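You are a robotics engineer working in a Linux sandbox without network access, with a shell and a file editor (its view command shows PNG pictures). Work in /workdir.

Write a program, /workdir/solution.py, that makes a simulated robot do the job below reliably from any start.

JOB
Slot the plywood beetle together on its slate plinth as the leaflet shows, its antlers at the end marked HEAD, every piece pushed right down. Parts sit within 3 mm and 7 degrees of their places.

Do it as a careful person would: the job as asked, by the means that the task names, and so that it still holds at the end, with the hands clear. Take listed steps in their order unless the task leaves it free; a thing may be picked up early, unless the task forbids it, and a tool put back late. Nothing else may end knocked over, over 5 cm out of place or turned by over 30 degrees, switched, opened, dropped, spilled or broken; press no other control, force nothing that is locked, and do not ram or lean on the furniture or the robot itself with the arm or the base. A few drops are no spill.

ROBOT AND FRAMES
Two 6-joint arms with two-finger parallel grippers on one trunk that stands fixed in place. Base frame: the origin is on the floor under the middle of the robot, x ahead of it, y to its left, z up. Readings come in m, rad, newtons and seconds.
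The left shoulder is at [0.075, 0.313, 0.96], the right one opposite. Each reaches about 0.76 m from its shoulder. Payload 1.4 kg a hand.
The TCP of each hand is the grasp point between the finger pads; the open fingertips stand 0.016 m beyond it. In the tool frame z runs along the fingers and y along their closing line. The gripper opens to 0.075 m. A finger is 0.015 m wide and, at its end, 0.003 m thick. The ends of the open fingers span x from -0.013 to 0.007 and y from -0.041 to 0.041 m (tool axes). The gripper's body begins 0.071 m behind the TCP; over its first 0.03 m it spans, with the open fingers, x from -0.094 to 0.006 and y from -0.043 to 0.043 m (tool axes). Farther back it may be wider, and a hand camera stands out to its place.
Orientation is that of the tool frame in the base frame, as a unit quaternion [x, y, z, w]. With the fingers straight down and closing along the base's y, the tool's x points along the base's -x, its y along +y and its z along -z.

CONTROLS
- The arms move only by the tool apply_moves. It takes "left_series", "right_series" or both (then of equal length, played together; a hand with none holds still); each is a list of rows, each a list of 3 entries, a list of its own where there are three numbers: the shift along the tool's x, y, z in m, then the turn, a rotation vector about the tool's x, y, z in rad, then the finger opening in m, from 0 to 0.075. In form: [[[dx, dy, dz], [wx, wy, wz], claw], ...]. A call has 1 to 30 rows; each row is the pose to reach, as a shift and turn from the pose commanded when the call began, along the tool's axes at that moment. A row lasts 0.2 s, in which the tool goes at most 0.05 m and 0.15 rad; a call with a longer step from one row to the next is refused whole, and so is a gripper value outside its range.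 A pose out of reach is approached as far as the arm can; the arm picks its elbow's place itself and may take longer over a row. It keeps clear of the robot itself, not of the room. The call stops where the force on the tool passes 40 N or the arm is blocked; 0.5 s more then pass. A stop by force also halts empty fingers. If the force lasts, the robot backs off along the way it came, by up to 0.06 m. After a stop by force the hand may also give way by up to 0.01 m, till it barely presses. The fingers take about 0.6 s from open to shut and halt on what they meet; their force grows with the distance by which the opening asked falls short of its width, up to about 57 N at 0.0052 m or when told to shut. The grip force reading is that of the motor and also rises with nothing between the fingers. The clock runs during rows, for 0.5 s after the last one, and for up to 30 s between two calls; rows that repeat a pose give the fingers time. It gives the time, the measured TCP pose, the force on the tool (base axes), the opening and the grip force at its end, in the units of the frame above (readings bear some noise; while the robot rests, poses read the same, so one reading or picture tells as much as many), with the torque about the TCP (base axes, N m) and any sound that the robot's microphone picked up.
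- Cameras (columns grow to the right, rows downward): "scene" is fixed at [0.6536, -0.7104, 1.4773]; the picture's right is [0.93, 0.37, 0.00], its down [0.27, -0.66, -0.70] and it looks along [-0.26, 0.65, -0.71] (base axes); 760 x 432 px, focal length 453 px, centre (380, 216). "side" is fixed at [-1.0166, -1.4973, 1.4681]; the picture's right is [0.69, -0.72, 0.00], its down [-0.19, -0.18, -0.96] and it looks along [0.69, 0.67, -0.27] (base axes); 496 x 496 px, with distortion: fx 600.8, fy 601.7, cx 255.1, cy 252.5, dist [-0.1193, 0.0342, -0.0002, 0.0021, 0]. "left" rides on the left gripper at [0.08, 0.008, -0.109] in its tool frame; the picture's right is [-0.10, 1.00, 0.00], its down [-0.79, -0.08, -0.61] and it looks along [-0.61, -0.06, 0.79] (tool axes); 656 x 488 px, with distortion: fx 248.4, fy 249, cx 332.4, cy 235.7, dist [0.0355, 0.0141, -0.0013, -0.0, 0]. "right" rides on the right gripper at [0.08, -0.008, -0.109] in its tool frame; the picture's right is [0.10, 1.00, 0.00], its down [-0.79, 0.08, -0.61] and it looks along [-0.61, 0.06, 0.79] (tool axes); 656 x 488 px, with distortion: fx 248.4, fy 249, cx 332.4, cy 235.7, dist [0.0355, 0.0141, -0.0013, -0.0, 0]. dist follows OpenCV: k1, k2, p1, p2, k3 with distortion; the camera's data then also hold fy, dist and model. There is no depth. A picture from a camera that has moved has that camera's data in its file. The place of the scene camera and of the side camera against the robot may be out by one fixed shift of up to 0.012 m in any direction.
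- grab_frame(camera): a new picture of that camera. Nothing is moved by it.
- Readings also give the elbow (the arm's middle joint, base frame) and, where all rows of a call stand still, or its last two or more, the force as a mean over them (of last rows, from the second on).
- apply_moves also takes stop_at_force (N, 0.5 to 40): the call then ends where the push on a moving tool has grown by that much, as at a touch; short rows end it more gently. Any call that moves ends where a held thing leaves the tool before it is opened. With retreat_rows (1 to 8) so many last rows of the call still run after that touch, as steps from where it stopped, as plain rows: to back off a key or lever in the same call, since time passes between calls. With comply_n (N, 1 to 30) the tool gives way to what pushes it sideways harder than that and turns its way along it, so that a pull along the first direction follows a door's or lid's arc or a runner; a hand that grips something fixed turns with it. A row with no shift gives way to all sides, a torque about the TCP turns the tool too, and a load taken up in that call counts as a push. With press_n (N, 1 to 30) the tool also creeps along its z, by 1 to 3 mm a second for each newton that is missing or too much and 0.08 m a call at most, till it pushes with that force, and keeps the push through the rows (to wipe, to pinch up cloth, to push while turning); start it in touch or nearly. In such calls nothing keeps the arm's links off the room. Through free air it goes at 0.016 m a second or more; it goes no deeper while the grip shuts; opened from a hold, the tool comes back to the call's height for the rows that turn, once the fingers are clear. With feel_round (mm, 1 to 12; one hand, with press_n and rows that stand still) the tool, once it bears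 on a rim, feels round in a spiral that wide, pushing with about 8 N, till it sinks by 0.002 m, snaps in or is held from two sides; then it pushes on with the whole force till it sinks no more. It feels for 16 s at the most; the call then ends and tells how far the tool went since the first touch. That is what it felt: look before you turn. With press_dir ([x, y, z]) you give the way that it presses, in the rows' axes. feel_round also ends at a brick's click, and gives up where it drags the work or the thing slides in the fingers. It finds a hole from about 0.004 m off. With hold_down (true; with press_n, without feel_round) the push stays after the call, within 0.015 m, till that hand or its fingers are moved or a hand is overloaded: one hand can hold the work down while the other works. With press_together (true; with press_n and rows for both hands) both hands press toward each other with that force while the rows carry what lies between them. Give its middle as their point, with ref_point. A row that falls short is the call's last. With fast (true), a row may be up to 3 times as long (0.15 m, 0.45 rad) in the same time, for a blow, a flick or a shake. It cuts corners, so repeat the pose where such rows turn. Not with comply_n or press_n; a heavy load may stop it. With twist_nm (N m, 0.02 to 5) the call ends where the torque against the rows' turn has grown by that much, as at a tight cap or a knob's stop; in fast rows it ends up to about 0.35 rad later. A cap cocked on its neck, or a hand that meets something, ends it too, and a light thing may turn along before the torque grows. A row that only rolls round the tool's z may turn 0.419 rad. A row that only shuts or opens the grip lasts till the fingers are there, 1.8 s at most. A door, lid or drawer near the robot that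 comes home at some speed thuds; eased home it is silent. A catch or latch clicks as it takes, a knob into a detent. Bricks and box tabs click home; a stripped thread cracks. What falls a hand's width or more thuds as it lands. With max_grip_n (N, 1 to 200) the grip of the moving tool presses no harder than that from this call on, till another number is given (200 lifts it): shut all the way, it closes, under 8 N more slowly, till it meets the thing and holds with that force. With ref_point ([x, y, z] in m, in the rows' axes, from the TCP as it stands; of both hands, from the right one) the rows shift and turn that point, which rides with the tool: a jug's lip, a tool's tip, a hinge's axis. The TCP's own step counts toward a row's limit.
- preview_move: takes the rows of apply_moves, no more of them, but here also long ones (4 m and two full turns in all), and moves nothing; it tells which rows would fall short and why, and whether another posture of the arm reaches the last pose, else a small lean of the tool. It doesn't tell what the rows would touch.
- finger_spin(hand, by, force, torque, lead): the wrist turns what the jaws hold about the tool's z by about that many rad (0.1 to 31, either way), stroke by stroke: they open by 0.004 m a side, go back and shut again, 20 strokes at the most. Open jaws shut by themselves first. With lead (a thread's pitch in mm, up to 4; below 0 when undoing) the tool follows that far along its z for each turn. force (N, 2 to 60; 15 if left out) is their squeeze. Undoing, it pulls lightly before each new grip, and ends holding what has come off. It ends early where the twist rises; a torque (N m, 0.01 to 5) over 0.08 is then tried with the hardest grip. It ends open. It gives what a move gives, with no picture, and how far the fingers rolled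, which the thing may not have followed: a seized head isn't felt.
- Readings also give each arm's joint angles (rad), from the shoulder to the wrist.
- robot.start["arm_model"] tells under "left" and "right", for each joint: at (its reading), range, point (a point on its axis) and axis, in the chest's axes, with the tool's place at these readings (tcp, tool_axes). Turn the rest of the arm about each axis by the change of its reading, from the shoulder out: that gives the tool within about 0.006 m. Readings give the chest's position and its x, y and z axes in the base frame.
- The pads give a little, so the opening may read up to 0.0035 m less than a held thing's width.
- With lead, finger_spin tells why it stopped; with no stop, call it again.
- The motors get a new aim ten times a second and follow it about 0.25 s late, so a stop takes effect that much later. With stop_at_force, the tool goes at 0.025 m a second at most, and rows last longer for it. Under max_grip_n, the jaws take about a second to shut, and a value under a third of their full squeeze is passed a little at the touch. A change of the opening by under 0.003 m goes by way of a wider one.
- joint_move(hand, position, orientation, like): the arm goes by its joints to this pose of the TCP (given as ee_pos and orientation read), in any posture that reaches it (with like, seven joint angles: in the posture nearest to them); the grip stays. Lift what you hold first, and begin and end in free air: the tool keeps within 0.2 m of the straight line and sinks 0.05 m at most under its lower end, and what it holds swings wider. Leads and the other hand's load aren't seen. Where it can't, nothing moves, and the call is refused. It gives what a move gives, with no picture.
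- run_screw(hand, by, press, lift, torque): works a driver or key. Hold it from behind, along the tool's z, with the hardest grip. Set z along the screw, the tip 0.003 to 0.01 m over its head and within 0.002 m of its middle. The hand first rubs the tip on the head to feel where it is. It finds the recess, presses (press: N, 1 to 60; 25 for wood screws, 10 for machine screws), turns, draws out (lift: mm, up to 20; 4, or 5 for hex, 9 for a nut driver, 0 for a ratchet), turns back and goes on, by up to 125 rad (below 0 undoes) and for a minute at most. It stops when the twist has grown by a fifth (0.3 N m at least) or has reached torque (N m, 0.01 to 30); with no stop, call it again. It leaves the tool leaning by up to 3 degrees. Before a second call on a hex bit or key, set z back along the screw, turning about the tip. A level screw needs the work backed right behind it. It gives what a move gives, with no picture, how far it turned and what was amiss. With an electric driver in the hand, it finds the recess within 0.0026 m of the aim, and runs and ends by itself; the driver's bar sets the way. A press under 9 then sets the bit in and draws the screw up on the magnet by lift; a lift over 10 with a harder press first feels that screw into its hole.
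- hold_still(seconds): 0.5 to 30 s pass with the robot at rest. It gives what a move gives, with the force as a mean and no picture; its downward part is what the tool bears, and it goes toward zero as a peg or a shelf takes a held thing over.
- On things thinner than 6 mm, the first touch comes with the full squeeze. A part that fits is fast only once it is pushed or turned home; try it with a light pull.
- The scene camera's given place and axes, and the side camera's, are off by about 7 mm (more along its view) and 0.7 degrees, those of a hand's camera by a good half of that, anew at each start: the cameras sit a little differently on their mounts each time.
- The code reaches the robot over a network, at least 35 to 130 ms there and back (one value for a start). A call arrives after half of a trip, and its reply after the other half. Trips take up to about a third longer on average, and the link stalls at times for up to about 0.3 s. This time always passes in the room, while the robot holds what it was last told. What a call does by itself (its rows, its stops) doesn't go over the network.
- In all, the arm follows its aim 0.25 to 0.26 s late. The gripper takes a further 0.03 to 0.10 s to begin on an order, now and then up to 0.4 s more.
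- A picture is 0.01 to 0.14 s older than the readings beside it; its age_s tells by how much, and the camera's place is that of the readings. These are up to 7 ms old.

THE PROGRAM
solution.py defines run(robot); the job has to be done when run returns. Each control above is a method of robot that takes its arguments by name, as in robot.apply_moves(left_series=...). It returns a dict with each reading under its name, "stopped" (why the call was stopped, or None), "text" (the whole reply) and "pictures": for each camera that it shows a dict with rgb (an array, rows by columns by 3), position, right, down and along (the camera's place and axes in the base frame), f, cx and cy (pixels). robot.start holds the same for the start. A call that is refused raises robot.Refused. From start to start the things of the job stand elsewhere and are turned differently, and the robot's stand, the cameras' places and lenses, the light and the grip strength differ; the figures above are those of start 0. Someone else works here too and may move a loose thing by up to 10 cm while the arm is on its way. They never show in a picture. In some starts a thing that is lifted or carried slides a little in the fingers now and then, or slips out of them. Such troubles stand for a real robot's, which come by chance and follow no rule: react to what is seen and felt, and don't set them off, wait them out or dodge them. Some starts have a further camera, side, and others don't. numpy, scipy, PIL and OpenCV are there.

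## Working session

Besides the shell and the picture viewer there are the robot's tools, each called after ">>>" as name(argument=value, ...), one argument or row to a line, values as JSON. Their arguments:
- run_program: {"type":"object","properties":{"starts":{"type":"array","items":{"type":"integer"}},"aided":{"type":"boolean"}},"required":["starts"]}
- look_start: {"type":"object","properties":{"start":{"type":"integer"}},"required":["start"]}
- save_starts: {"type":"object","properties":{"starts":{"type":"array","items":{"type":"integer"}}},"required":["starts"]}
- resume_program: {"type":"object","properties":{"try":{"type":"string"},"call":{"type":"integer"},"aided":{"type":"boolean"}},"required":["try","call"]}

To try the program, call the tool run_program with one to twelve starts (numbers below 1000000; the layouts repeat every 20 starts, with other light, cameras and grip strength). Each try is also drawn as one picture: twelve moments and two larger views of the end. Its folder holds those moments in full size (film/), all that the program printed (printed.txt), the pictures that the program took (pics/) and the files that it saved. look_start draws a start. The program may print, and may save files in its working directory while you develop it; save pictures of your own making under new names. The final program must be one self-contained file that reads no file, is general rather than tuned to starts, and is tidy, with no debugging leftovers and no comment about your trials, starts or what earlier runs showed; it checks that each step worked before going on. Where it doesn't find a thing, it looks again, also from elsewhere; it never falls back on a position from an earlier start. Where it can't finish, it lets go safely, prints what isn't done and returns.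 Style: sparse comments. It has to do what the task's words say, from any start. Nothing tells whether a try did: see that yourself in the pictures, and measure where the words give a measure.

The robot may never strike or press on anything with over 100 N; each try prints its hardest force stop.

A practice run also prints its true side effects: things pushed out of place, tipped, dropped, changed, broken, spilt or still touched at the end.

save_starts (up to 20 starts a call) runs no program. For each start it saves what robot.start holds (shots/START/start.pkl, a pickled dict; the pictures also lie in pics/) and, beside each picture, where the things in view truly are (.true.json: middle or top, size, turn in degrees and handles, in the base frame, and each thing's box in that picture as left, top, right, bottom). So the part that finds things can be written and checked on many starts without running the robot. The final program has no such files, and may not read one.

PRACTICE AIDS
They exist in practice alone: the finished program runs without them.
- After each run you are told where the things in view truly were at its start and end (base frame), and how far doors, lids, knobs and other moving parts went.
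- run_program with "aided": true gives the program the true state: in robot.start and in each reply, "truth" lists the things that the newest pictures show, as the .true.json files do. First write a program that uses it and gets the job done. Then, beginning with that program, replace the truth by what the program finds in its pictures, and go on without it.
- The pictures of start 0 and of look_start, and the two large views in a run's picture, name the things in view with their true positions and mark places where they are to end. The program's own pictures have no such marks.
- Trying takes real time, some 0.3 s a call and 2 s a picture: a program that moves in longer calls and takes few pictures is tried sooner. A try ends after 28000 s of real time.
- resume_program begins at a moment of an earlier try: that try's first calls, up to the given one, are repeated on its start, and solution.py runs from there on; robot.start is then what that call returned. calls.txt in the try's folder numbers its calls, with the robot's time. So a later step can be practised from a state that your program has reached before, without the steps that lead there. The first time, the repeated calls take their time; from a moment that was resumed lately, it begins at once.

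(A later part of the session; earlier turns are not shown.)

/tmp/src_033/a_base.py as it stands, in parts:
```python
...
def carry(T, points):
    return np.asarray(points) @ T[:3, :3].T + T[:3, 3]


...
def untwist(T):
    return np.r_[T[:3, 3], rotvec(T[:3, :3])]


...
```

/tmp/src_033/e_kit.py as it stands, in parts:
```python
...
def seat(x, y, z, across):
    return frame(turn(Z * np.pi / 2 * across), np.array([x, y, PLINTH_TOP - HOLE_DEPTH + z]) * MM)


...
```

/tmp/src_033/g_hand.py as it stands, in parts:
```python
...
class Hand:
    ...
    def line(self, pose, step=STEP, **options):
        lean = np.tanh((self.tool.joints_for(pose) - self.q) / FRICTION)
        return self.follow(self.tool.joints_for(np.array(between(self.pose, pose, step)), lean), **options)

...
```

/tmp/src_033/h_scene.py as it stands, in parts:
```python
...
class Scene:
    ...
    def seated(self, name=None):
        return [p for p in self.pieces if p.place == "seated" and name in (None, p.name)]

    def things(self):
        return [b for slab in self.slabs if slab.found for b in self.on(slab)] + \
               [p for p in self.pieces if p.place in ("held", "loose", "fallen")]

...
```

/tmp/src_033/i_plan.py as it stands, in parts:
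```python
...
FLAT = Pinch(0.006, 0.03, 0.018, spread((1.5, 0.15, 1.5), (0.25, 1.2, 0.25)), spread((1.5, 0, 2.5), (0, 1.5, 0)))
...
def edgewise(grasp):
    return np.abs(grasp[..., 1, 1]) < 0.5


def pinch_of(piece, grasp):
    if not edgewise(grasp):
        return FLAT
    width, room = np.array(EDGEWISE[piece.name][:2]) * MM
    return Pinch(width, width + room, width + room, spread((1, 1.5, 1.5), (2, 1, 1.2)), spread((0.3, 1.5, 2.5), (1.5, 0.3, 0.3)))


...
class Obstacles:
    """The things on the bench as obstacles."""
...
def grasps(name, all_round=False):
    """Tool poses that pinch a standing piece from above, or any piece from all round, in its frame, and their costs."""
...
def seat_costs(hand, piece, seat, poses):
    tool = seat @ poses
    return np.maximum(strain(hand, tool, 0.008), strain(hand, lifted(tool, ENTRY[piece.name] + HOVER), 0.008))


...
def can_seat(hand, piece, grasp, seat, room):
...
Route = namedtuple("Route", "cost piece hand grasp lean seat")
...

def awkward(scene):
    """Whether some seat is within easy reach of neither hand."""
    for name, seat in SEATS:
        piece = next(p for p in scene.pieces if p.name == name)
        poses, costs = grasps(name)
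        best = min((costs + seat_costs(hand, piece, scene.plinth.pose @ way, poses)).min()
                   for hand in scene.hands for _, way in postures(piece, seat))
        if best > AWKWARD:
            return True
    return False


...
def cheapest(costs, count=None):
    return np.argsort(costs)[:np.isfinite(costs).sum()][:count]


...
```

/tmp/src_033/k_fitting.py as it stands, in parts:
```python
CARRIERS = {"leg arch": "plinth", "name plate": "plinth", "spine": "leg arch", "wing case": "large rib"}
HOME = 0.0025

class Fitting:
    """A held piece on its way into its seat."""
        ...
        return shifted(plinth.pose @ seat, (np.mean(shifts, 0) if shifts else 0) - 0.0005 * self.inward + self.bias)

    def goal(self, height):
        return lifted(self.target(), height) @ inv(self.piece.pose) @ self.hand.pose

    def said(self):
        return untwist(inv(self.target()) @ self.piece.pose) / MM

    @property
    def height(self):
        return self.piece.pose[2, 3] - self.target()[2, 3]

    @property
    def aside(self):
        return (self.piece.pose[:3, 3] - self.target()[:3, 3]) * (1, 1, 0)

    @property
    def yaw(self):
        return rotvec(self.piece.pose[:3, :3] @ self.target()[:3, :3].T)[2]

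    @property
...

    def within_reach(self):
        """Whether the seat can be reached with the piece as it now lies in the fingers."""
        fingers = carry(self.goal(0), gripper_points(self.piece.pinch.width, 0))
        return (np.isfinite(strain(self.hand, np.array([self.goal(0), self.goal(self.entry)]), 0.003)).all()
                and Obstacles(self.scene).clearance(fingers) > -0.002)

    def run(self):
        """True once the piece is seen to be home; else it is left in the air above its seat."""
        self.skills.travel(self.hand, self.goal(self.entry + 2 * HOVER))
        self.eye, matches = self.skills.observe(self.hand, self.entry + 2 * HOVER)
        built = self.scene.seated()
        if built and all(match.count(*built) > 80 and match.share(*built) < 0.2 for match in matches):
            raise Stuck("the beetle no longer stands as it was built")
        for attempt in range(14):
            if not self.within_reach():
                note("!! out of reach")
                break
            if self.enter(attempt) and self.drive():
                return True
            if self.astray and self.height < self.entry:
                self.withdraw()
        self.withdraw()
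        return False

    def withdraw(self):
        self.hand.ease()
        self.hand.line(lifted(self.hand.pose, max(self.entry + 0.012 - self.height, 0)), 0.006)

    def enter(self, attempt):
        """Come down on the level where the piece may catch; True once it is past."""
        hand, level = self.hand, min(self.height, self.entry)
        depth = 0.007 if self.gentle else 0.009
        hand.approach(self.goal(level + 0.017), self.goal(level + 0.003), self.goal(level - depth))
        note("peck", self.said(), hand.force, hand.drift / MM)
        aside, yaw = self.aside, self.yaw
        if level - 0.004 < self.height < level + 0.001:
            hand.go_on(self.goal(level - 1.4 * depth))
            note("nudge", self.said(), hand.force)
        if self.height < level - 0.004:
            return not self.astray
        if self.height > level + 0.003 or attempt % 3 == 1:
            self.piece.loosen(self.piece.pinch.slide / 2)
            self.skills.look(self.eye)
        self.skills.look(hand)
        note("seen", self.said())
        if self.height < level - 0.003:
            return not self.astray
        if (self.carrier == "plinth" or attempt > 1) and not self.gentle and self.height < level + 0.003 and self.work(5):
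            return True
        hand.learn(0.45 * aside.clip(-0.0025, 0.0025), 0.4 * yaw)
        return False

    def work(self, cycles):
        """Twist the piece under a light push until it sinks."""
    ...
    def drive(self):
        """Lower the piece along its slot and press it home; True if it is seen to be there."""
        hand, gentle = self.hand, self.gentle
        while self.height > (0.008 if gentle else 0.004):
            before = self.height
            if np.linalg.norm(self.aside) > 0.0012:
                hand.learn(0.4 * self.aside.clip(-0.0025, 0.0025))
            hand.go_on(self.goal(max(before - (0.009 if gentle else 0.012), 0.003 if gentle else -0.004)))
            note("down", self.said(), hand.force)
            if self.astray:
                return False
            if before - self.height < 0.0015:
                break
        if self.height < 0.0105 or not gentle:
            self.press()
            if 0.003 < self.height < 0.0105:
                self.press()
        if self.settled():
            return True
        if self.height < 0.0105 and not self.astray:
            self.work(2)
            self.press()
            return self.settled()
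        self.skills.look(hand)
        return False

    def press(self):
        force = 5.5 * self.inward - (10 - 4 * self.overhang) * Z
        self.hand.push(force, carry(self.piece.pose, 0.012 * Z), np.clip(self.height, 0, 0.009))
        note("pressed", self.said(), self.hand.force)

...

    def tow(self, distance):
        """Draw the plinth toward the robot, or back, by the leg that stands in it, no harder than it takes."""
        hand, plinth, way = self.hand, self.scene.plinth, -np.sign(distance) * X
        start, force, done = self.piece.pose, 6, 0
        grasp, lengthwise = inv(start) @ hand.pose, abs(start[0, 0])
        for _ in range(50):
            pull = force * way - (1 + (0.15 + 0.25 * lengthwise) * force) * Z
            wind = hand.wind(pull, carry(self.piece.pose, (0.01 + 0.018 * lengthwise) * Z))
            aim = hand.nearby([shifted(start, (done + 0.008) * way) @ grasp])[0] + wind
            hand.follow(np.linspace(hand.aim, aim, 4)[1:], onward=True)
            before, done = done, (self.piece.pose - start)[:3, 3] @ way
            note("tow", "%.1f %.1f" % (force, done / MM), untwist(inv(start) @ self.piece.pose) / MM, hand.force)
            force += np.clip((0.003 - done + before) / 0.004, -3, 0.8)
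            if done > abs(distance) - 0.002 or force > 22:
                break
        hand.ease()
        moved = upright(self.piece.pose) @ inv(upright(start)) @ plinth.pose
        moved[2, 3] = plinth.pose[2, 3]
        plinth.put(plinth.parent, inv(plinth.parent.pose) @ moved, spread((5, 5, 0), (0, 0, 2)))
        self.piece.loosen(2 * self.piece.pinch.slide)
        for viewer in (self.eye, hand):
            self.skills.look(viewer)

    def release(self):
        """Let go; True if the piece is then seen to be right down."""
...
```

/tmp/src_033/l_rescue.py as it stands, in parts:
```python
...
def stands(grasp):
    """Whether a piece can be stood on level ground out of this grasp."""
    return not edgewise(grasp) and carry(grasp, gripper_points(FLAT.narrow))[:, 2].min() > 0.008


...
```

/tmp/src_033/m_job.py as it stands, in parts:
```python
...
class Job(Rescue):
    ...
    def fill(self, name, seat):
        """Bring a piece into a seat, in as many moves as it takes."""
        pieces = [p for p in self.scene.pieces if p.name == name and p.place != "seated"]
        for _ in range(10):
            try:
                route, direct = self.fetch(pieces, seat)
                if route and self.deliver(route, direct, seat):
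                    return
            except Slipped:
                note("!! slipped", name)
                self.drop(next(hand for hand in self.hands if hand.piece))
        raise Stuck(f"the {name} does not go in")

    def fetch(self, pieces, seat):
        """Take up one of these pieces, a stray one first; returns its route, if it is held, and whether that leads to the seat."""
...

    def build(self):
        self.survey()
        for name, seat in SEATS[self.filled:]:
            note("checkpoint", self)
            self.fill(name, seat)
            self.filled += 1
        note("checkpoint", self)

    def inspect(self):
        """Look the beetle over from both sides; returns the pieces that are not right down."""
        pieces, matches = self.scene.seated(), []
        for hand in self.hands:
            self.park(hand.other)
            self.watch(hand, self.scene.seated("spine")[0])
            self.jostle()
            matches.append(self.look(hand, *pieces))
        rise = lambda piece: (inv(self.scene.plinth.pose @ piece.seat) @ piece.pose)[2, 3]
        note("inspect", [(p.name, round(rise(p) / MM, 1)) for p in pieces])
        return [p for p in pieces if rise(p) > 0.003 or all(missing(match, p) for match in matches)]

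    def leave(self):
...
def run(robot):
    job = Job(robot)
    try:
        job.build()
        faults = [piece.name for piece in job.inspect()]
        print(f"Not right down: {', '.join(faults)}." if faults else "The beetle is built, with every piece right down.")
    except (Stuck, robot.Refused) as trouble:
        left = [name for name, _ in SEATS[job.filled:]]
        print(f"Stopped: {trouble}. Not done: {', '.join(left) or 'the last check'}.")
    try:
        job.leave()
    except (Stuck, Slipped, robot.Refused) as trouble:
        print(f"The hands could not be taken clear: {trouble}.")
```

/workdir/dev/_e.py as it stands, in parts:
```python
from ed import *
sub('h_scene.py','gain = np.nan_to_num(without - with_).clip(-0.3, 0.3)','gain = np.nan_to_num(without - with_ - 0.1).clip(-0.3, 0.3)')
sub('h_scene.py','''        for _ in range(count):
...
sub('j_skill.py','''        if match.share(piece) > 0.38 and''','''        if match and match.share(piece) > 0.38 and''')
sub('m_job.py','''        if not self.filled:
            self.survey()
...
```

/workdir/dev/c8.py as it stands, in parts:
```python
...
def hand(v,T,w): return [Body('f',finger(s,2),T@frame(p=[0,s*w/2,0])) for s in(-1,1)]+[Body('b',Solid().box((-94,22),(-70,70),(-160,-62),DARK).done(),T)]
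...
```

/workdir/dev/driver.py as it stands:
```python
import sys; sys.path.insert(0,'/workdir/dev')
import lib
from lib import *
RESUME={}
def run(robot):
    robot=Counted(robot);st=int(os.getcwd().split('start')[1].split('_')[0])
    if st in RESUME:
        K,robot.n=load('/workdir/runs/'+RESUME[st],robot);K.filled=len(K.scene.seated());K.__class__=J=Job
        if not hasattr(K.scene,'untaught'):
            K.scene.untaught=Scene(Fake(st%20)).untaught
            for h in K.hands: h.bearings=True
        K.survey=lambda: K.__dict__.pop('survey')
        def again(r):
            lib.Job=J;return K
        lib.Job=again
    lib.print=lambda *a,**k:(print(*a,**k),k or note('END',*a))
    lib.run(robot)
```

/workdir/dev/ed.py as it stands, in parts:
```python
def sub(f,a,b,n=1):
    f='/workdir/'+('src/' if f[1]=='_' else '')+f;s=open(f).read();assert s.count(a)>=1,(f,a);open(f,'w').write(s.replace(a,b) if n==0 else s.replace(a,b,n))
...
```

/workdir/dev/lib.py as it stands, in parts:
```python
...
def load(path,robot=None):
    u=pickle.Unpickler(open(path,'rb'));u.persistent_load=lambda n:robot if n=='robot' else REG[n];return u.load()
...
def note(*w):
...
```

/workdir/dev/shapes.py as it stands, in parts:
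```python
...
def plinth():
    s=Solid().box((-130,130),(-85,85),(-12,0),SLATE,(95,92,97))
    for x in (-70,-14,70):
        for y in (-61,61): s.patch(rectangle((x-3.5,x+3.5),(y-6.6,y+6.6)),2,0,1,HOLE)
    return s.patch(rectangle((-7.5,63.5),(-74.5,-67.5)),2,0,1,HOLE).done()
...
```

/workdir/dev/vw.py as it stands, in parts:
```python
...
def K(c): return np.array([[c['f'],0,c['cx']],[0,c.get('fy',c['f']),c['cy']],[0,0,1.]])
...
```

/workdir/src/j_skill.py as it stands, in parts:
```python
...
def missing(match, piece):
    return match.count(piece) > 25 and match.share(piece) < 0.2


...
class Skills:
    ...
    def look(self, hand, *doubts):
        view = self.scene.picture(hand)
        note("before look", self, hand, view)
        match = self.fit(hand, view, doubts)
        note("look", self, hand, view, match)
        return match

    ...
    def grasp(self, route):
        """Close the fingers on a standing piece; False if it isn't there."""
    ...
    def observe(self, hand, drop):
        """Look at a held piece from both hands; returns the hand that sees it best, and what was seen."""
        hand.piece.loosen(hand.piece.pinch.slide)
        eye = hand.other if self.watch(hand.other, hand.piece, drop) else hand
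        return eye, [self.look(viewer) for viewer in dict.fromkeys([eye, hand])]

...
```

```bash
cd /workdir; python - <<'E'
import sys; sys.path.insert(0,'dev')
from ed import *
sub('h_scene.py','''    def things(self):''','''    def rise(self, piece):
        """How far a seated piece stands above its seat; the spine counts where it crosses the legs."""
        points = np.outer(LEG_STATIONS, X) * MM * (piece.name == "spine")
        return carry(inv(self.plinth.pose @ piece.seat) @ piece.pose, points)[:, 2].max()

    def things(self):''')
sub('i_plan.py','''    if not edgewise(grasp):
        return FLAT
''','''    if not edgewise(grasp):
        return FLAT._replace(wide=FLAT.narrow) if piece.place == "seated" else FLAT
''')
sub('i_plan.py','''def awkward(scene):''','''def press_route(scene, piece):
    """The cheapest way to take hold of a seated piece where it stands."""
    room, (poses, base) = Obstacles(scene, [piece], 0), grasps(piece.name)
    costs = np.concatenate([base + seat_costs(hand, piece, piece.pose, poses) for hand in scene.hands])
    routes = (Route(costs[k], piece, scene.hands[k // len(poses)], poses[k % len(poses)], 0, piece.seat)
              for k in cheapest(costs, 600))
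    return next((route for route in routes if can_seat(route.hand, piece, route.grasp, piece.pose, room)), None)


def awkward(scene):''')
sub('k_fitting.py','HOME = 0.0025','HOME, TIPPED = 0.0025, 0.0065')
sub('k_fitting.py','''    def within_reach(self):''','''    @property
    def tipped(self):
        return any(self.scene.rise(spine) > TIPPED for spine in self.scene.seated("spine"))

    def within_reach(self):''')
sub('k_fitting.py','''            if not self.within_reach():
                note("!! out of reach")
                break
            if self.enter(attempt) and self.drive():
                return True
            if self.astray and self.height < self.entry:
                self.withdraw()
''','''            if self.tipped or not self.within_reach():
                note("!! tipped" if self.tipped else "!! out of reach")
                break
            if self.enter(attempt) and self.drive():
                return True
            if self.tipped or (self.astray and self.height < self.entry):
                self.withdraw()
            if self.tipped:
                self.skills.look(self.eye)
''')
sub('k_fitting.py','''        note("seen", self.said())
        if self.height < level - 0.003:
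            return not self.astray
''','''        note("seen", self.said())
        if self.tipped or self.height < level - 0.003:
            return not (self.tipped or self.astray)
''')
sub('k_fitting.py','''            if 0.003 < self.height < 0.0105:
                self.press()''','''            if 0.003 < self.height < (0.006 if gentle else 0.0105):
                self.press()''')
sub('k_fitting.py','''        if self.height < 0.0105 and not self.astray:
            self.work(2)''','''        if self.height < 0.0105 and not (self.astray or self.tipped):
            self.work(2)''')
sub('k_fitting.py','''    def tow(self, distance):''','''    def restore(self):
        """Take a piece that has risen, and what has risen with it, back down, and let go."""
        self.eye = self.skills.observe(self.hand, 0.01)[0]
        self.hand.line(self.scene.plinth.pose @ self.seat @ inv(self.piece.pose) @ self.hand.pose, 0.003)
        note("restored", untwist(inv(self.scene.plinth.pose @ self.seat) @ self.piece.pose) / MM, self.hand.force)
        self.drive()
        self.release()

    def tow(self, distance):''')
sub('m_job.py','''            try:
                route, direct = self.fetch(pieces, seat)''','''            try:
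                self.firm_up()
                route, direct = self.fetch(pieces, seat)''')
sub('m_job.py','''    def build(self):''','''    def firm_up(self):
        """Press back down what has risen, best by the highest piece between the outer legs; True if there was any."""
        rise, pressed = self.scene.rise, False
        for _ in range(4):
            risen = [piece for piece in self.scene.seated() if rise(piece) > HOME / 2]
            risen.sort(key=lambda piece: (abs(piece.seat[0, 3]) > 0.06, piece.name == "spine", -rise(piece)))
            routes = (press_route(self.scene, piece) for piece in risen if max(map(rise, risen)) > HOME)
            route = next(filter(None, routes), None)
            if route is None:
                break
            note("!! firm up", route.piece.name, route.hand.side, [(p.name, round(rise(p) / MM, 1)) for p in risen])
            if self.grasp(route):
                Fitting(self, route.hand, route.seat).restore()
                pressed = True
        return pressed

    def build(self):''')
sub('m_job.py','''        rise = lambda piece: (inv(self.scene.plinth.pose @ piece.seat) @ piece.pose)[2, 3]
        note("inspect", [(p.name, round(rise(p) / MM, 1)) for p in pieces])
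        return [p for p in pieces if rise(p) > 0.003 or all(missing(match, p) for match in matches)]
''','''        note("inspect", [(p.name, round(self.scene.rise(p) / MM, 1)) for p in pieces])
        return [p for p in pieces if self.scene.rise(p) > 0.003 or all(missing(match, p) for match in matches)]
''')
sub('m_job.py','''        faults = [piece.name for piece in job.inspect()]
        print(f"Not right down: {', '.join(faults)}." if faults else "The beetle is built, with every piece right down.")
    except (Stuck, robot.Refused) as trouble:''','''        faults = job.inspect()
        if job.firm_up():
            faults = job.inspect()
        names = ", ".join(piece.name for piece in faults)
        print(f"Not right down: {names}." if faults else "The beetle is built, with every piece right down.")
    except (Stuck, Slipped, robot.Refused) as trouble:''')
E
cat > dev/rs.py <<'E'
from lib import *
import glob
for d in sorted(glob.glob('/workdir/runs/03[14]_*')):
    out=[]
    for f in sorted(glob.glob(d+'/c*.pkl')):
        try: K,n=load(f)
        except Exception as e: continue
        S=K.scene;r=[(S.rise(p),p.name) for p in S.seated()]
        if r: out.append('%.1f%s'%(max(r)[0]/MM,max(r)[1][0] if max(r)[0]>.002 else ''))
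    print(d[-12:],*out)
E
cd dev; python rs.py; grep -n '#####' ../runs/034_start407/log.txt | tail -3
```

```text
031_start300 -0.6 0.1 0.1 0.0 0.1 0.3 0.1 0.1 0.3 0.9 0.2 0.1 0.1 -0.1 -0.1 0.5
031_start301 -0.2 0.2 0.2 0.2 0.3 0.3 0.0 0.1 0.1 0.2 0.2 0.2 0.5 0.1 0.1 0.0
031_start302 0.2 0.2 0.3 0.2 -0.0 0.2 0.3 0.1 0.1 0.2 0.0 -0.0 0.1 -0.0 0.0 0.8
031_start305 0.4 -0.3 0.2 0.1 0.0 0.2 0.2 0.2 0.2 0.1 0.1 0.0 -0.0 0.0 -0.0 0.6
031_start307 -0.1 -0.0 0.2 0.1 0.0 -0.0 0.1 -0.1 -0.1 0.1 0.1 0.0 -0.0 -0.0 0.2 0.4
031_start309 0.1 0.1 -0.0 0.0 0.0 0.1 0.1 0.0 0.0 0.1 0.2 0.1 0.0 0.0 0.1 0.7
031_start310 0.1 0.2 0.2 0.1 0.2 0.3 0.4 0.7 0.1 0.0 0.2 0.0 0.0 0.2 0.0 0.2
031_start312 -0.0 -0.0 0.1 0.1 0.2 0.2 0.4 0.1 0.1 0.0 0.1 0.1 0.1 0.1 0.3 0.8
031_start313 -0.1 0.1 0.1 0.1 0.1 0.2 0.2 0.1 0.1 0.1 0.1 0.1 0.6 0.1 -0.1 -0.0
031_start316 0.0 0.2 0.1 0.1 0.1 0.2 0.5 -0.0 0.1 0.3
031_start317 0.2 0.2 0.1 0.2 0.0 0.0 0.0 -0.1 0.1 0.8 0.2 0.2 0.1 -0.0 0.0 0.7
031_start319 -0.1 0.0 0.2 0.1 0.2 0.5 0.2 0.1 0.1 0.1 0.2 0.1 -0.0 -0.0 0.3 0.4
034_start400 0.9 0.3 0.1 0.2 0.0 0.1 0.7 0.1 0.1 0.9 0.3 0.1 0.0 0.2 0.4
034_start401 -0.2 0.3 0.1 0.1 0.1 0.0 0.1 0.2 -0.0 0.1 0.1 0.2 0.0 0.0 -0.1 0.1
034_start403 -0.1 0.5 0.1 0.2 0.2 0.1 0.2 0.1
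034_start407 -0.1 0.0 0.2 0.1 0.1 0.1 0.1 0.0 0.1 0.1 7.1s
034_start409 -0.1 0.3 0.0 -0.0 0.1 0.1 0.1 -0.1 -0.0 0.0 0.2 0.0 0.0 0.1 0.1 1.2
034_start412 -0.0 0.1
034_start414 0.1 0.1 0.1 0.1 -0.0 -0.1 0.1 0.1 0.0 0.2
034_start416 0.1 0.1 0.3 -0.0 0.0 0.1 0.1 0.1 0.1 0.3 0.1 0.2 0.2 0.1 0.0 0.2
034_start417 0.2 0.1 0.1 0.1 0.0 -0.0 0.1 0.1 0.1 1.1 0.1 0.2 0.0 -0.1 0.0 0.5
034_start419 1.2 0.2 0.1 0.0 0.3 0.6 0.3 0.0 0.0 0.1
299:1322 ##### 9 call 449 cpu 127
316:1390 ##### 10 call 476 cpu 129
356:1557 ##### 11 call 531 cpu 137
```

```bash
cd /workdir; python - <<'E'
s=open('dev/driver.py').read()
s=s.replace("RESUME={}","RESUME={};LIMIT=16")
s=s.replace("    lib.print=","    del SEATS[LIMIT:]\n    lib.print=")
open('dev/driver.py','w').write(s)
E
sed "s/^RESUME={};LIMIT=16/RESUME={407:'034_start407\/c11.pkl'};LIMIT=13/" dev/driver.py > solution.py; head -5 solution.py; tail -5 runs/034_start407/calls.txt; sed -n '529,533p' runs/034_start407/calls.txt
```

```text
import sys; sys.path.insert(0,'/workdir/dev')
import lib
from lib import *
RESUME={407:'034_start407/c11.pkl'};LIMIT=13
def run(robot):
592 1230.8 s apply_moves
593 1231.8 s hold_still
594 1231.8 s grab_frame
595 1240.3 s apply_moves
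596 1246.3 s apply_moves
529 1103.7 s apply_moves
530 1104.8 s hold_still
531 1104.8 s grab_frame
532 1112.2 s apply_moves
533 1114.5 s apply_moves
```

>>> resume_program(
  try="034_start407",
  call=531,
  aided=true,
)

```text
start 407: the program ran to its end; ended at 2333 s after 675 calls; force stops 0; side effects: none; picture: runs/035_start407/film.png
truly, at the start (base frame, m): slate plinth middle [0.469, 0.128, 0.746], turned 171.0 degrees; leg arch middle [0.385, -0.175, 0.774], turned -90.0 degrees; leg arch middle [0.455, -0.175, 0.774], turned -90.0 degrees; leg arch middle [0.525, -0.175, 0.774], turned -90.0 degrees; beetle spine middle [0.6, -0.23, 0.778], turned -90.0 degrees; antlers middle [0.605, 0.42, 0.78], turned -90.0 degrees; head piece middle [0.41, 0.42, 0.765], turned -90.0 degrees; neck shield middle [0.54, 0.42, 0.768], turned -90.0 degrees; middle rib middle [0.385, 0.3, 0.769], turned -90.0 degrees; large rib middle [0.495, 0.3, 0.774], turned -90.0 degrees; large rib middle [0.55, 0.3, 0.774], turned -90.0 degrees; large rib middle [0.605, 0.3, 0.774], turned -90.0 degrees; middle rib middle [0.44, 0.3, 0.769], turned -90.0 degrees; tail rib middle [0.475, 0.42, 0.765], turned -90.0 degrees; wing case middle [0.455, -0.31, 0.769], turned -90.0 degrees; wing case middle [0.525, -0.31, 0.769], turned -90.0 degrees
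truly, at the end (base frame, m): slate plinth middle [0.437, 0.129, 0.746], turned 170.0 degrees; leg arch middle [0.475, 0.123, 0.755], turned 80.0 degrees; leg arch middle [0.507, 0.117, 0.77], turned -100.0 degrees; leg arch middle [0.369, 0.142, 0.77], turned -100.0 degrees; beetle spine middle [0.438, 0.13, 0.804], turned 170.0 degrees; antlers middle [0.548, 0.11, 0.828], turned 81.0 degrees; head piece middle [0.52, 0.115, 0.813], turned 80.0 degrees; neck shield middle [0.493, 0.12, 0.816], turned 80.0 degrees; middle rib middle [0.466, 0.125, 0.817], turned 80.0 degrees; large rib middle [0.438, 0.13, 0.822], turned 79.0 degrees; large rib middle [0.41, 0.135, 0.821], turned 80.0 degrees; large rib middle [0.383, 0.14, 0.821], turned -100.0 degrees; middle rib middle [0.355, 0.145, 0.817], turned 80.0 degrees; tail rib middle [0.328, 0.15, 0.812], turned 80.0 degrees; wing case middle [0.455, -0.31, 0.769], turned -90.0 degrees; wing case middle [0.523, -0.31, 0.769], turned -90.0 degrees
Not right down: leg arch.
```

```bash
cd /workdir; ls -la --time-style=full-iso runs/035_start407 | head -8; dev/lg 035_start407 190 | grep -vE 'grasp miss|watch' | cut -c1-190 | head -70; tail -n 2 runs/035_start407/log.txt | cut -c1-300
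```

```text
total 270488
drwxr-xr-x   4 agent agent    4096 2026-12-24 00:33:07.877743712 +0000 .
drwxr-xr-x 130 agent agent    4096 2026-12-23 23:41:31.945882747 +0000 ..
-rw-r--r--   1 agent agent  832035 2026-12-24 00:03:18.813824057 +0000 c11.pkl
-rw-r--r--   1 agent agent  832515 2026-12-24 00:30:29.373750830 +0000 c12.pkl
-rw-r--r--   1 agent agent  832678 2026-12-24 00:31:37.053747791 +0000 c13.pkl
-rw-r--r--   1 agent agent   29211 1970-01-01 00:00:00.000000000 +0000 calls.txt
drwxr-xr-x   2 agent agent    4096 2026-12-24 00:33:07.813743715 +0000 film
1305 ##### 11 call 531 cpu 1
1306 !! firm up neck shield left [('neck shield', np.float64(6.4)), ('middle rib', np.float64(5.5)), ('large rib', np.float64(3.7)), ('large rib', np.float64(2.0)), ('spine', np.float64(7.1)
1320 refit spine 313.0 0.64 [-2.1  0.7  7.5 31.7 71.1  4.4]
1320 LOOK 1 l close_on 0.57/1693 plinth 0.21/68
1325 in [0.4 0.4 0.4] [-0.4 -1.1  2.1]
1329 width 0.005 0.006
1346 LOOK 2 r observe 0.48/973 held 0.65/31 [  0.6   0.   -0.8   0.3 -11.4  -0.2] plinth 0.02/119 true [11.1 -3.7 -2.4]
1350 LOOK 3 l observe 0.56/1609 held 0.63/84 [  0.2  -0.   -0.4   3.4 -15.8   0.1] leg arch 0.33/105 true [11.2 -3.3 -2.9]
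1358 restored [ -2.6  -2.3  11.2 -14.   15.9  -3.4] [-10.    2.1   3.1]
1361 pressed [ -1.4  -1.4 -13.3   8.8  11.5  -2.1] [ 0.1  0.4 10.1]
1369 refit spine 176.8 0.60 [   7.2    0.3    6.2    4.4 -166.1  -15.3]
1369 LOOK 4 r settled 0.49/913 held 0.64/28 [-0.  -0.   0.6  3.2  0.2 -0. ] plinth 0.13/111 true [11.3 -2.8 -3.6]
1369 seen [-0.9  0.3  0.9  2.9 37.1  0.1]
1382 refit spine 193.6 0.61 [ -6.3   0.6   0.7 -14.8 197.7   9.1]
1382 LOOK 5 r stays 0.48/977 plinth 0.15/112 leg arch 0.13/59
1382 seated? neck shield [   0.2   -3.5    0.3 -171.8   -4.8    1.6] 0.68 34
1382 !! firm up neck shield left [('neck shield', np.float64(21.4)), ('middle rib', np.float64(16.8)), ('large rib', np.float64(11.9)), ('large rib', np.float64(7.1)), ('large rib', np.float
1389 LOOK 6 l close_on 0.55/1727 leg arch 0.12/107
1392 in [-0.4  1.4  0.7] [1.  0.  2.7]
1396 width 0.005 0.006
1400 LOOK 7 r observe 0.49/965 held 0.67/29 [ 0.5  0.  -0.8  0.1  2.1  0.1] plinth 0.13/114 leg arch 0.10/58 true [10.2 -3.6 -3.4]
1404 LOOK 8 l observe 0.55/1596 held 0.64/85 [ 0.2 -0.  -0.8  3.6  2.6  0.3] leg arch 0.12/112 true [10.4 -3.1 -3.6]
1414 restored [ -3.6  -3.4  19.7 -30.5  20.4 -11.8] [-11.5   2.7   6.8]
1418 pressed [  0.7  -8.8  -3.1 -22.5  20.2  -9. ] [ 0.1  1.4 12.6]
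1426 refit spine 221.6 0.61 [ -4.3  -0.6   9.1  31.9 -30.3  -2.9]
1426 LOOK 9 r settled 0.53/995 held 0.68/26 [ 0.5 -0.  -0.1  3.3 14.   0. ] leg arch 0.07/70 true [11.6 -2.3 -3.9]
1426 seen [ -0.7  -0.8   0.  -31.7  41.6 -11.8]
1437 LOOK 10 r stays 0.53/986 leg arch 0.07/71
1437 seated? neck shield [  -1.3   -1.9    0.8 -103.4   67.4    1.9] 0.66 31
1437 !! firm up neck shield left [('neck shield', np.float64(22.1)), ('middle rib', np.float64(19.1)), ('large rib', np.float64(16.3)), ('large rib', np.float64(13.6)), ('large rib', np.floa
1442 LOOK 11 l close_on 0.55/1665 plinth 0.34/76 leg arch 0.12/91
1445 in [-0.5  0.4  0.2] [-1.   1.2  0.6]
1448 width 0.005 0.006
1453 LOOK 12 r observe 0.53/993 held 0.64/30 [ 0.   0.  -0.3 -0.2  7.7  0.2] leg arch 0.08/71 true [11.4 -2.9 -3.7]
1456 LOOK 13 l observe 0.55/1559 held 0.58/78 [-0.6 -0.  -0.1  2.6  9.3  0.5] leg arch 0.07/96 true [11.5 -2.4 -3.8]
1462 restored [  0.3  -6.7  21.8 -32.6  19.2  -1.3] [-10.3   4.5   6.7]
1465 pressed [ -2.7  -5.5  -1.9 -27.9  14.7  -6.8] [ 0.   0.8 11.7]
1474 refit spine 190.5 0.59 [ -6.4   0.1   6.  -24.4  22.1  -4.4]
1474 LOOK 14 r settled 0.52/1006 held 0.66/26 [-0.7 -0.  -0.1  2.5  8.7  0.5] leg arch 0.12/73 true [10.8 -2.6 -3.3]
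1474 seen [ -0.4  -1.1   0.  -35.2  21.5  -4. ]
1486 LOOK 15 r stays 0.52/975 leg arch 0.12/70
1486 seated? neck shield [ -1.4  -1.9   0.8 -92.5  72.1  -0.1] 0.63 33
1486 !! firm up neck shield left [('neck shield', np.float64(22.3)), ('middle rib', np.float64(19.4)), ('large rib', np.float64(16.8)), ('large rib', np.float64(14.1)), ('large rib', np.floa
1491 LOOK 16 l close_on 0.55/1693 plinth 0.34/75 leg arch 0.07/126
1496 in [-1.1  0.4  0.8] [-0.2  0.3  2.3]
1499 width 0.005 0.006
1504 LOOK 17 r observe 0.54/993 held 0.67/29 [-1.  -0.   0.5 -0.  -2.3  0.3] leg arch 0.13/75 true [12.1 -2.1 -4.1]
1509 LOOK 18 l observe 0.55/1591 held 0.66/80 [-0.7 -0.   0.4  3.2 -2.8  0.6] leg arch 0.09/127 true [11.7 -2.3 -4. ]
1514 restored [  0.2  -4.9   8.1 -20.4   8.6   2.5] [-10.6   4.8   2.3]
1517 pressed [ -2.3   1.  -16.4 -11.7   1.1   2.4] [ 4.5 -1.1 12. ]
1524 LOOK 19 r settled 0.53/968 held 0.50/27 [-0.7 -0.   0.6  3.1  1.1  0.5] leg arch 0.11/60 true [11.7 -2.7 -3.8]
1524 seen [  0.4  -0.4  -1.8 -20.6  14.8   3. ]
1529 LOOK 20 r stays 0.56/961 leg arch 0.10/58
1529 seated? neck shield [-0.3 -0.1  0.1  5.3 10.6  0.4] 0.60 33
1529 ===== antlers left True cost 4.4 lean 6 tilt -24 [-22.9   0.   41.9] 
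1538 LOOK 21 l close_on 0.49/465
1542 in [-0.8  0.3  0.1] [-2.5  0.3  1.4]
1545 width 0.0054 0.006
1577 LOOK 22 r observe 0.60/1609 held 0.46/39 [ 0.5  0.  -0.7 -0.3 11.  -0. ] plinth 0.32/77 true [10.9 -3.5 -3.5]
1581 LOOK 23 l observe 0.46/1019 held 0.46/32 [ 0.4 -0.  -0.3  1.4 -1.5  1. ] plinth 0.22/105 leg arch 0.11/66 leg arch 0.26/112 true [10.8 -2.5 -4. ]
1581 !! tipped
1626 LOOK 24 r observe 0.65/1345 held 0.63/26 [ 0.2 -0.  -0.6  1.3  4.2  0.7] true [13.  -4.1 -2.6]
1629 LOOK 25 l observe 0.54/524 held 0.42/29 [ 0.1 -0.  -0.8  2.2  5.   1. ] true [13.2 -4.1 -2.5]
1637 set down [-0.1 -0.8 -1.1  1.1 -0.2 -1.5] [-1.1 -1.1  3.2]
1644 LOOK 26 r set_down 0.64/1344
1644 !! firm up neck shield left [('neck shield', np.float64(9.4)), ('large rib', np.float64(9.4)), ('large rib', np.float64(9.4)), ('large rib', np.float64(9.3)), ('middle rib', np.float64(
1661 LOOK 27 l close_on 0.55/1701 plinth 0.28/70 leg arch 0.07/115
1664 in [-0.4  0.4  0.3] [ 0.9 -0.5  1.6]
1668 width 0.005 0.006
1680 LOOK 28 r observe 0.61/908 held 0.54/27 [ 0.3  0.  -0.3  0.1 -1.8 -0.2] true [11.5 -4.2 -3.5]
3029 inspect [('leg arch', np.float64(-0.1)), ('leg arch', np.float64(-0.1)), ('leg arch', np.float64(0.0)), ('spine', np.float64(-0.3)), ('middle rib', np.float64(-0.3)), ('middle rib', np.float64(-0.3)), ('large rib', np.float64(-0.4)), ('large rib', np.float64(-0.4)), ('large rib', np.float64(-0.
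3029 END Not right down: leg arch.
```

View /workdir/runs/035_start407/film.png

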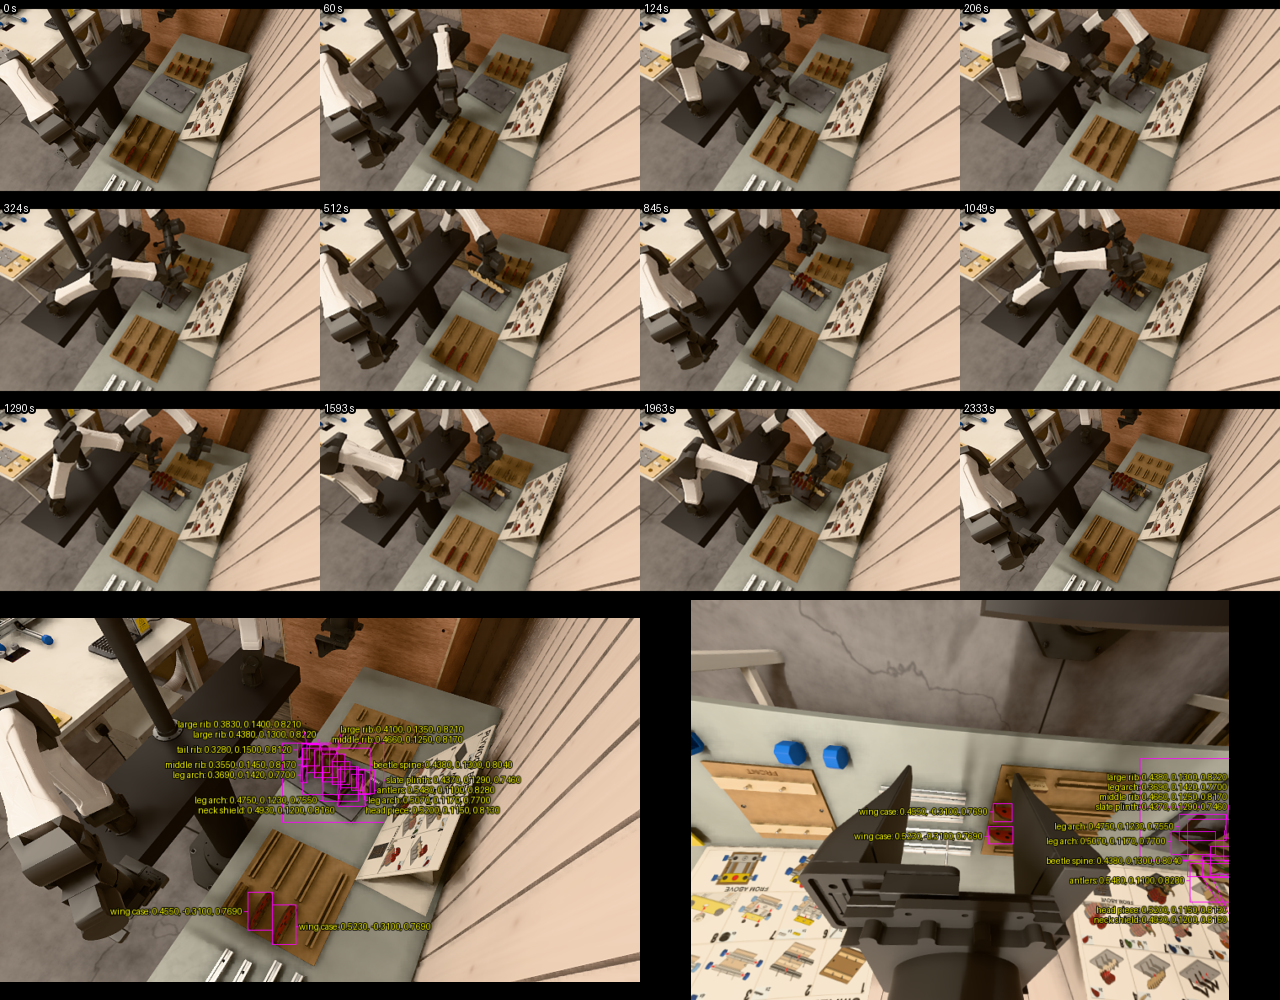

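```bash
cd /workdir; wc -l src/*.py; cat src/m_job.py
```

```text
    76 src/a_base.py
    63 src/b_solid.py
   158 src/c_view.py
    79 src/d_chain.py
   148 src/e_kit.py
   153 src/f_belief.py
   279 src/g_hand.py
   187 src/h_scene.py
   379 src/i_plan.py
   278 src/j_skill.py
   215 src/k_fitting.py
   341 src/l_rescue.py
   153 src/m_job.py
  2509 total
TOW, TOW_LIMIT = 0.038, 0.046


class Job(Rescue):
    filled, home = 0, None

    def plan(self, pieces, seat):
        """The route for the next move toward a seat, and whether it leads there."""
        for planner in (direct_route, relay_route):
            routes = [route for route in (planner(self.scene, piece, seat) for piece in pieces) if route]
            if routes:
                return min(routes, key=lambda route: route.cost), planner is direct_route
        return None, False

    def fill(self, name, seat):
        """Bring a piece into a seat, in as many moves as it takes."""
        pieces = [p for p in self.scene.pieces if p.name == name and p.place != "seated"]
        for _ in range(10):
            try:
                self.firm_up()
                route, direct = self.fetch(pieces, seat)
                if route and self.deliver(route, direct, seat):
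                    return
            except Slipped:
                note("!! slipped", name)
                self.drop(next(hand for hand in self.hands if hand.piece))
        raise Stuck(f"the {name} does not go in")

    def fetch(self, pieces, seat):
        """Take up one of these pieces, a stray one first; returns its route, if it is held, and whether that leads to the seat."""
        for piece in pieces:
            if piece.place == "lost":
                self.seek(piece)
        for place in ("loose", "fallen", "rack"):
            these = [piece for piece in pieces if piece.place == place]
            route, direct = self.plan(these, seat) if place != "fallen" else (None, False)
            if route:
                note("=====", route.piece.name, route.hand.side, direct, "cost %.1f lean %.0f tilt %.0f" % (route.cost, route.lean / DEG, np.arcsin(route.grasp[0, 2]) / DEG), route.grasp[:3, 3] / MM, "EDGE %.0f" % (np.arcsin(route.grasp[1, 2]) / DEG) if edgewise(route.grasp) else "")
                if self.pick(route):
                    return route, direct
                self.seek(route.piece)
                return None, False
            for piece in these:
                hold = best_hold(self.scene, piece, seat)
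                note("best hold", piece.name, place, bool(hold))
                if hold:
                    route = self.retrieve(piece, hold, seat)
                    if route is None:
                        self.seek(piece)
                    return route, route and route.seat is not None
        raise Stuck(f"the {pieces[0].name} cannot be taken from where it is")

    def deliver(self, route, direct, seat):
        """Carry a held piece on; True if it goes into the seat, else it is stood down to be taken anew."""
        piece = route.piece
        if direct and self.install(route):
            return True
        if direct or route.seat is None:
            route = relay_route(self.scene, piece, seat)
        if route is None:
            raise Stuck(f"the {piece.name} does not go in")
        self.set_down(route.hand, route.seat)
        return False

    def install(self, route):
        fitting = Fitting(self, route.hand, route.seat)
        if not fitting.run():
            return False
        if not self.scene.seated() and awkward(self.scene):
            self.draw_near(fitting)
            if not (fitting.drive() or fitting.run()):
                return False
        for _ in range(3):
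            if fitting.release():
                return True
            if not self.grasp(route._replace(lean=0)):
                break
            if not (fitting.drive() or fitting.run()):
                return False
        raise Stuck(f"the {route.piece.name} does not stay down")

    def draw_near(self, fitting):
        """Bring the plinth nearer, and back again where a jerk has taken it too far from its place."""
        plinth, rack = self.scene.plinth, self.scene.racks[0]
        self.home = inv(rack.pose) @ plinth.pose if self.home is None else self.home
        for _ in range(4):
            moved = (rack.pose @ self.home - plinth.pose)[:2, 3]
            note("towed", moved / MM)
            if moved[0] > TOW - 0.007 and np.linalg.norm(moved) < TOW_LIMIT:
                return
            fitting.tow(TOW - moved[0] if moved[0] < TOW - 0.007 else TOW - np.linalg.norm(moved))

    def firm_up(self):
        """Press back down what has risen, best by the highest piece between the outer legs; True if there was any."""
        rise, pressed = self.scene.rise, False
        for _ in range(4):
            risen = [piece for piece in self.scene.seated() if rise(piece) > HOME / 2]
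            risen.sort(key=lambda piece: (abs(piece.seat[0, 3]) > 0.06, piece.name == "spine", -rise(piece)))
            routes = (press_route(self.scene, piece) for piece in risen if max(map(rise, risen)) > HOME)
            route = next(filter(None, routes), None)
            if route is None:
                break
            note("!! firm up", route.piece.name, route.hand.side, [(p.name, round(rise(p) / MM, 1)) for p in risen])
            if self.grasp(route):
                Fitting(self, route.hand, route.seat).restore()
                pressed = True
        return pressed

    def build(self):
        self.survey()
        for name, seat in SEATS[self.filled:]:
            note("checkpoint", self)
            self.fill(name, seat)
            self.filled += 1
        note("checkpoint", self)

    def inspect(self):
        """Look the beetle over from both sides; returns the pieces that are not right down."""
        pieces, matches = self.scene.seated(), []
        for hand in self.hands:
            self.park(hand.other)
            self.watch(hand, self.scene.seated("spine")[0])
            self.jostle()
            matches.append(self.look(hand, *pieces))
        note("inspect", [(p.name, round(self.scene.rise(p) / MM, 1)) for p in pieces])
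        return [p for p in pieces if self.scene.rise(p) > 0.003 or all(missing(match, p) for match in matches)]

    def leave(self):
        """Stand down whatever is still held and take the hands clear."""
        for hand in self.hands:
            spot = resting_spot(self.scene, hand) if hand.piece else None
            if spot is not None:
                self.set_down(hand, spot)
        for hand in self.hands:
            self.park(hand)


def run(robot):
    job = Job(robot)
    try:
        job.build()
        faults = job.inspect()
        if job.firm_up():
            faults = job.inspect()
        names = ", ".join(piece.name for piece in faults)
        print(f"Not right down: {names}." if faults else "The beetle is built, with every piece right down.")
    except (Stuck, Slipped, robot.Refused) as trouble:
        left = [name for name, _ in SEATS[job.filled:]]
        print(f"Stopped: {trouble}. Not done: {', '.join(left) or 'the last check'}.")
    try:
        job.leave()
    except (Stuck, Slipped, robot.Refused) as trouble:
        print(f"The hands could not be taken clear: {trouble}.")
```

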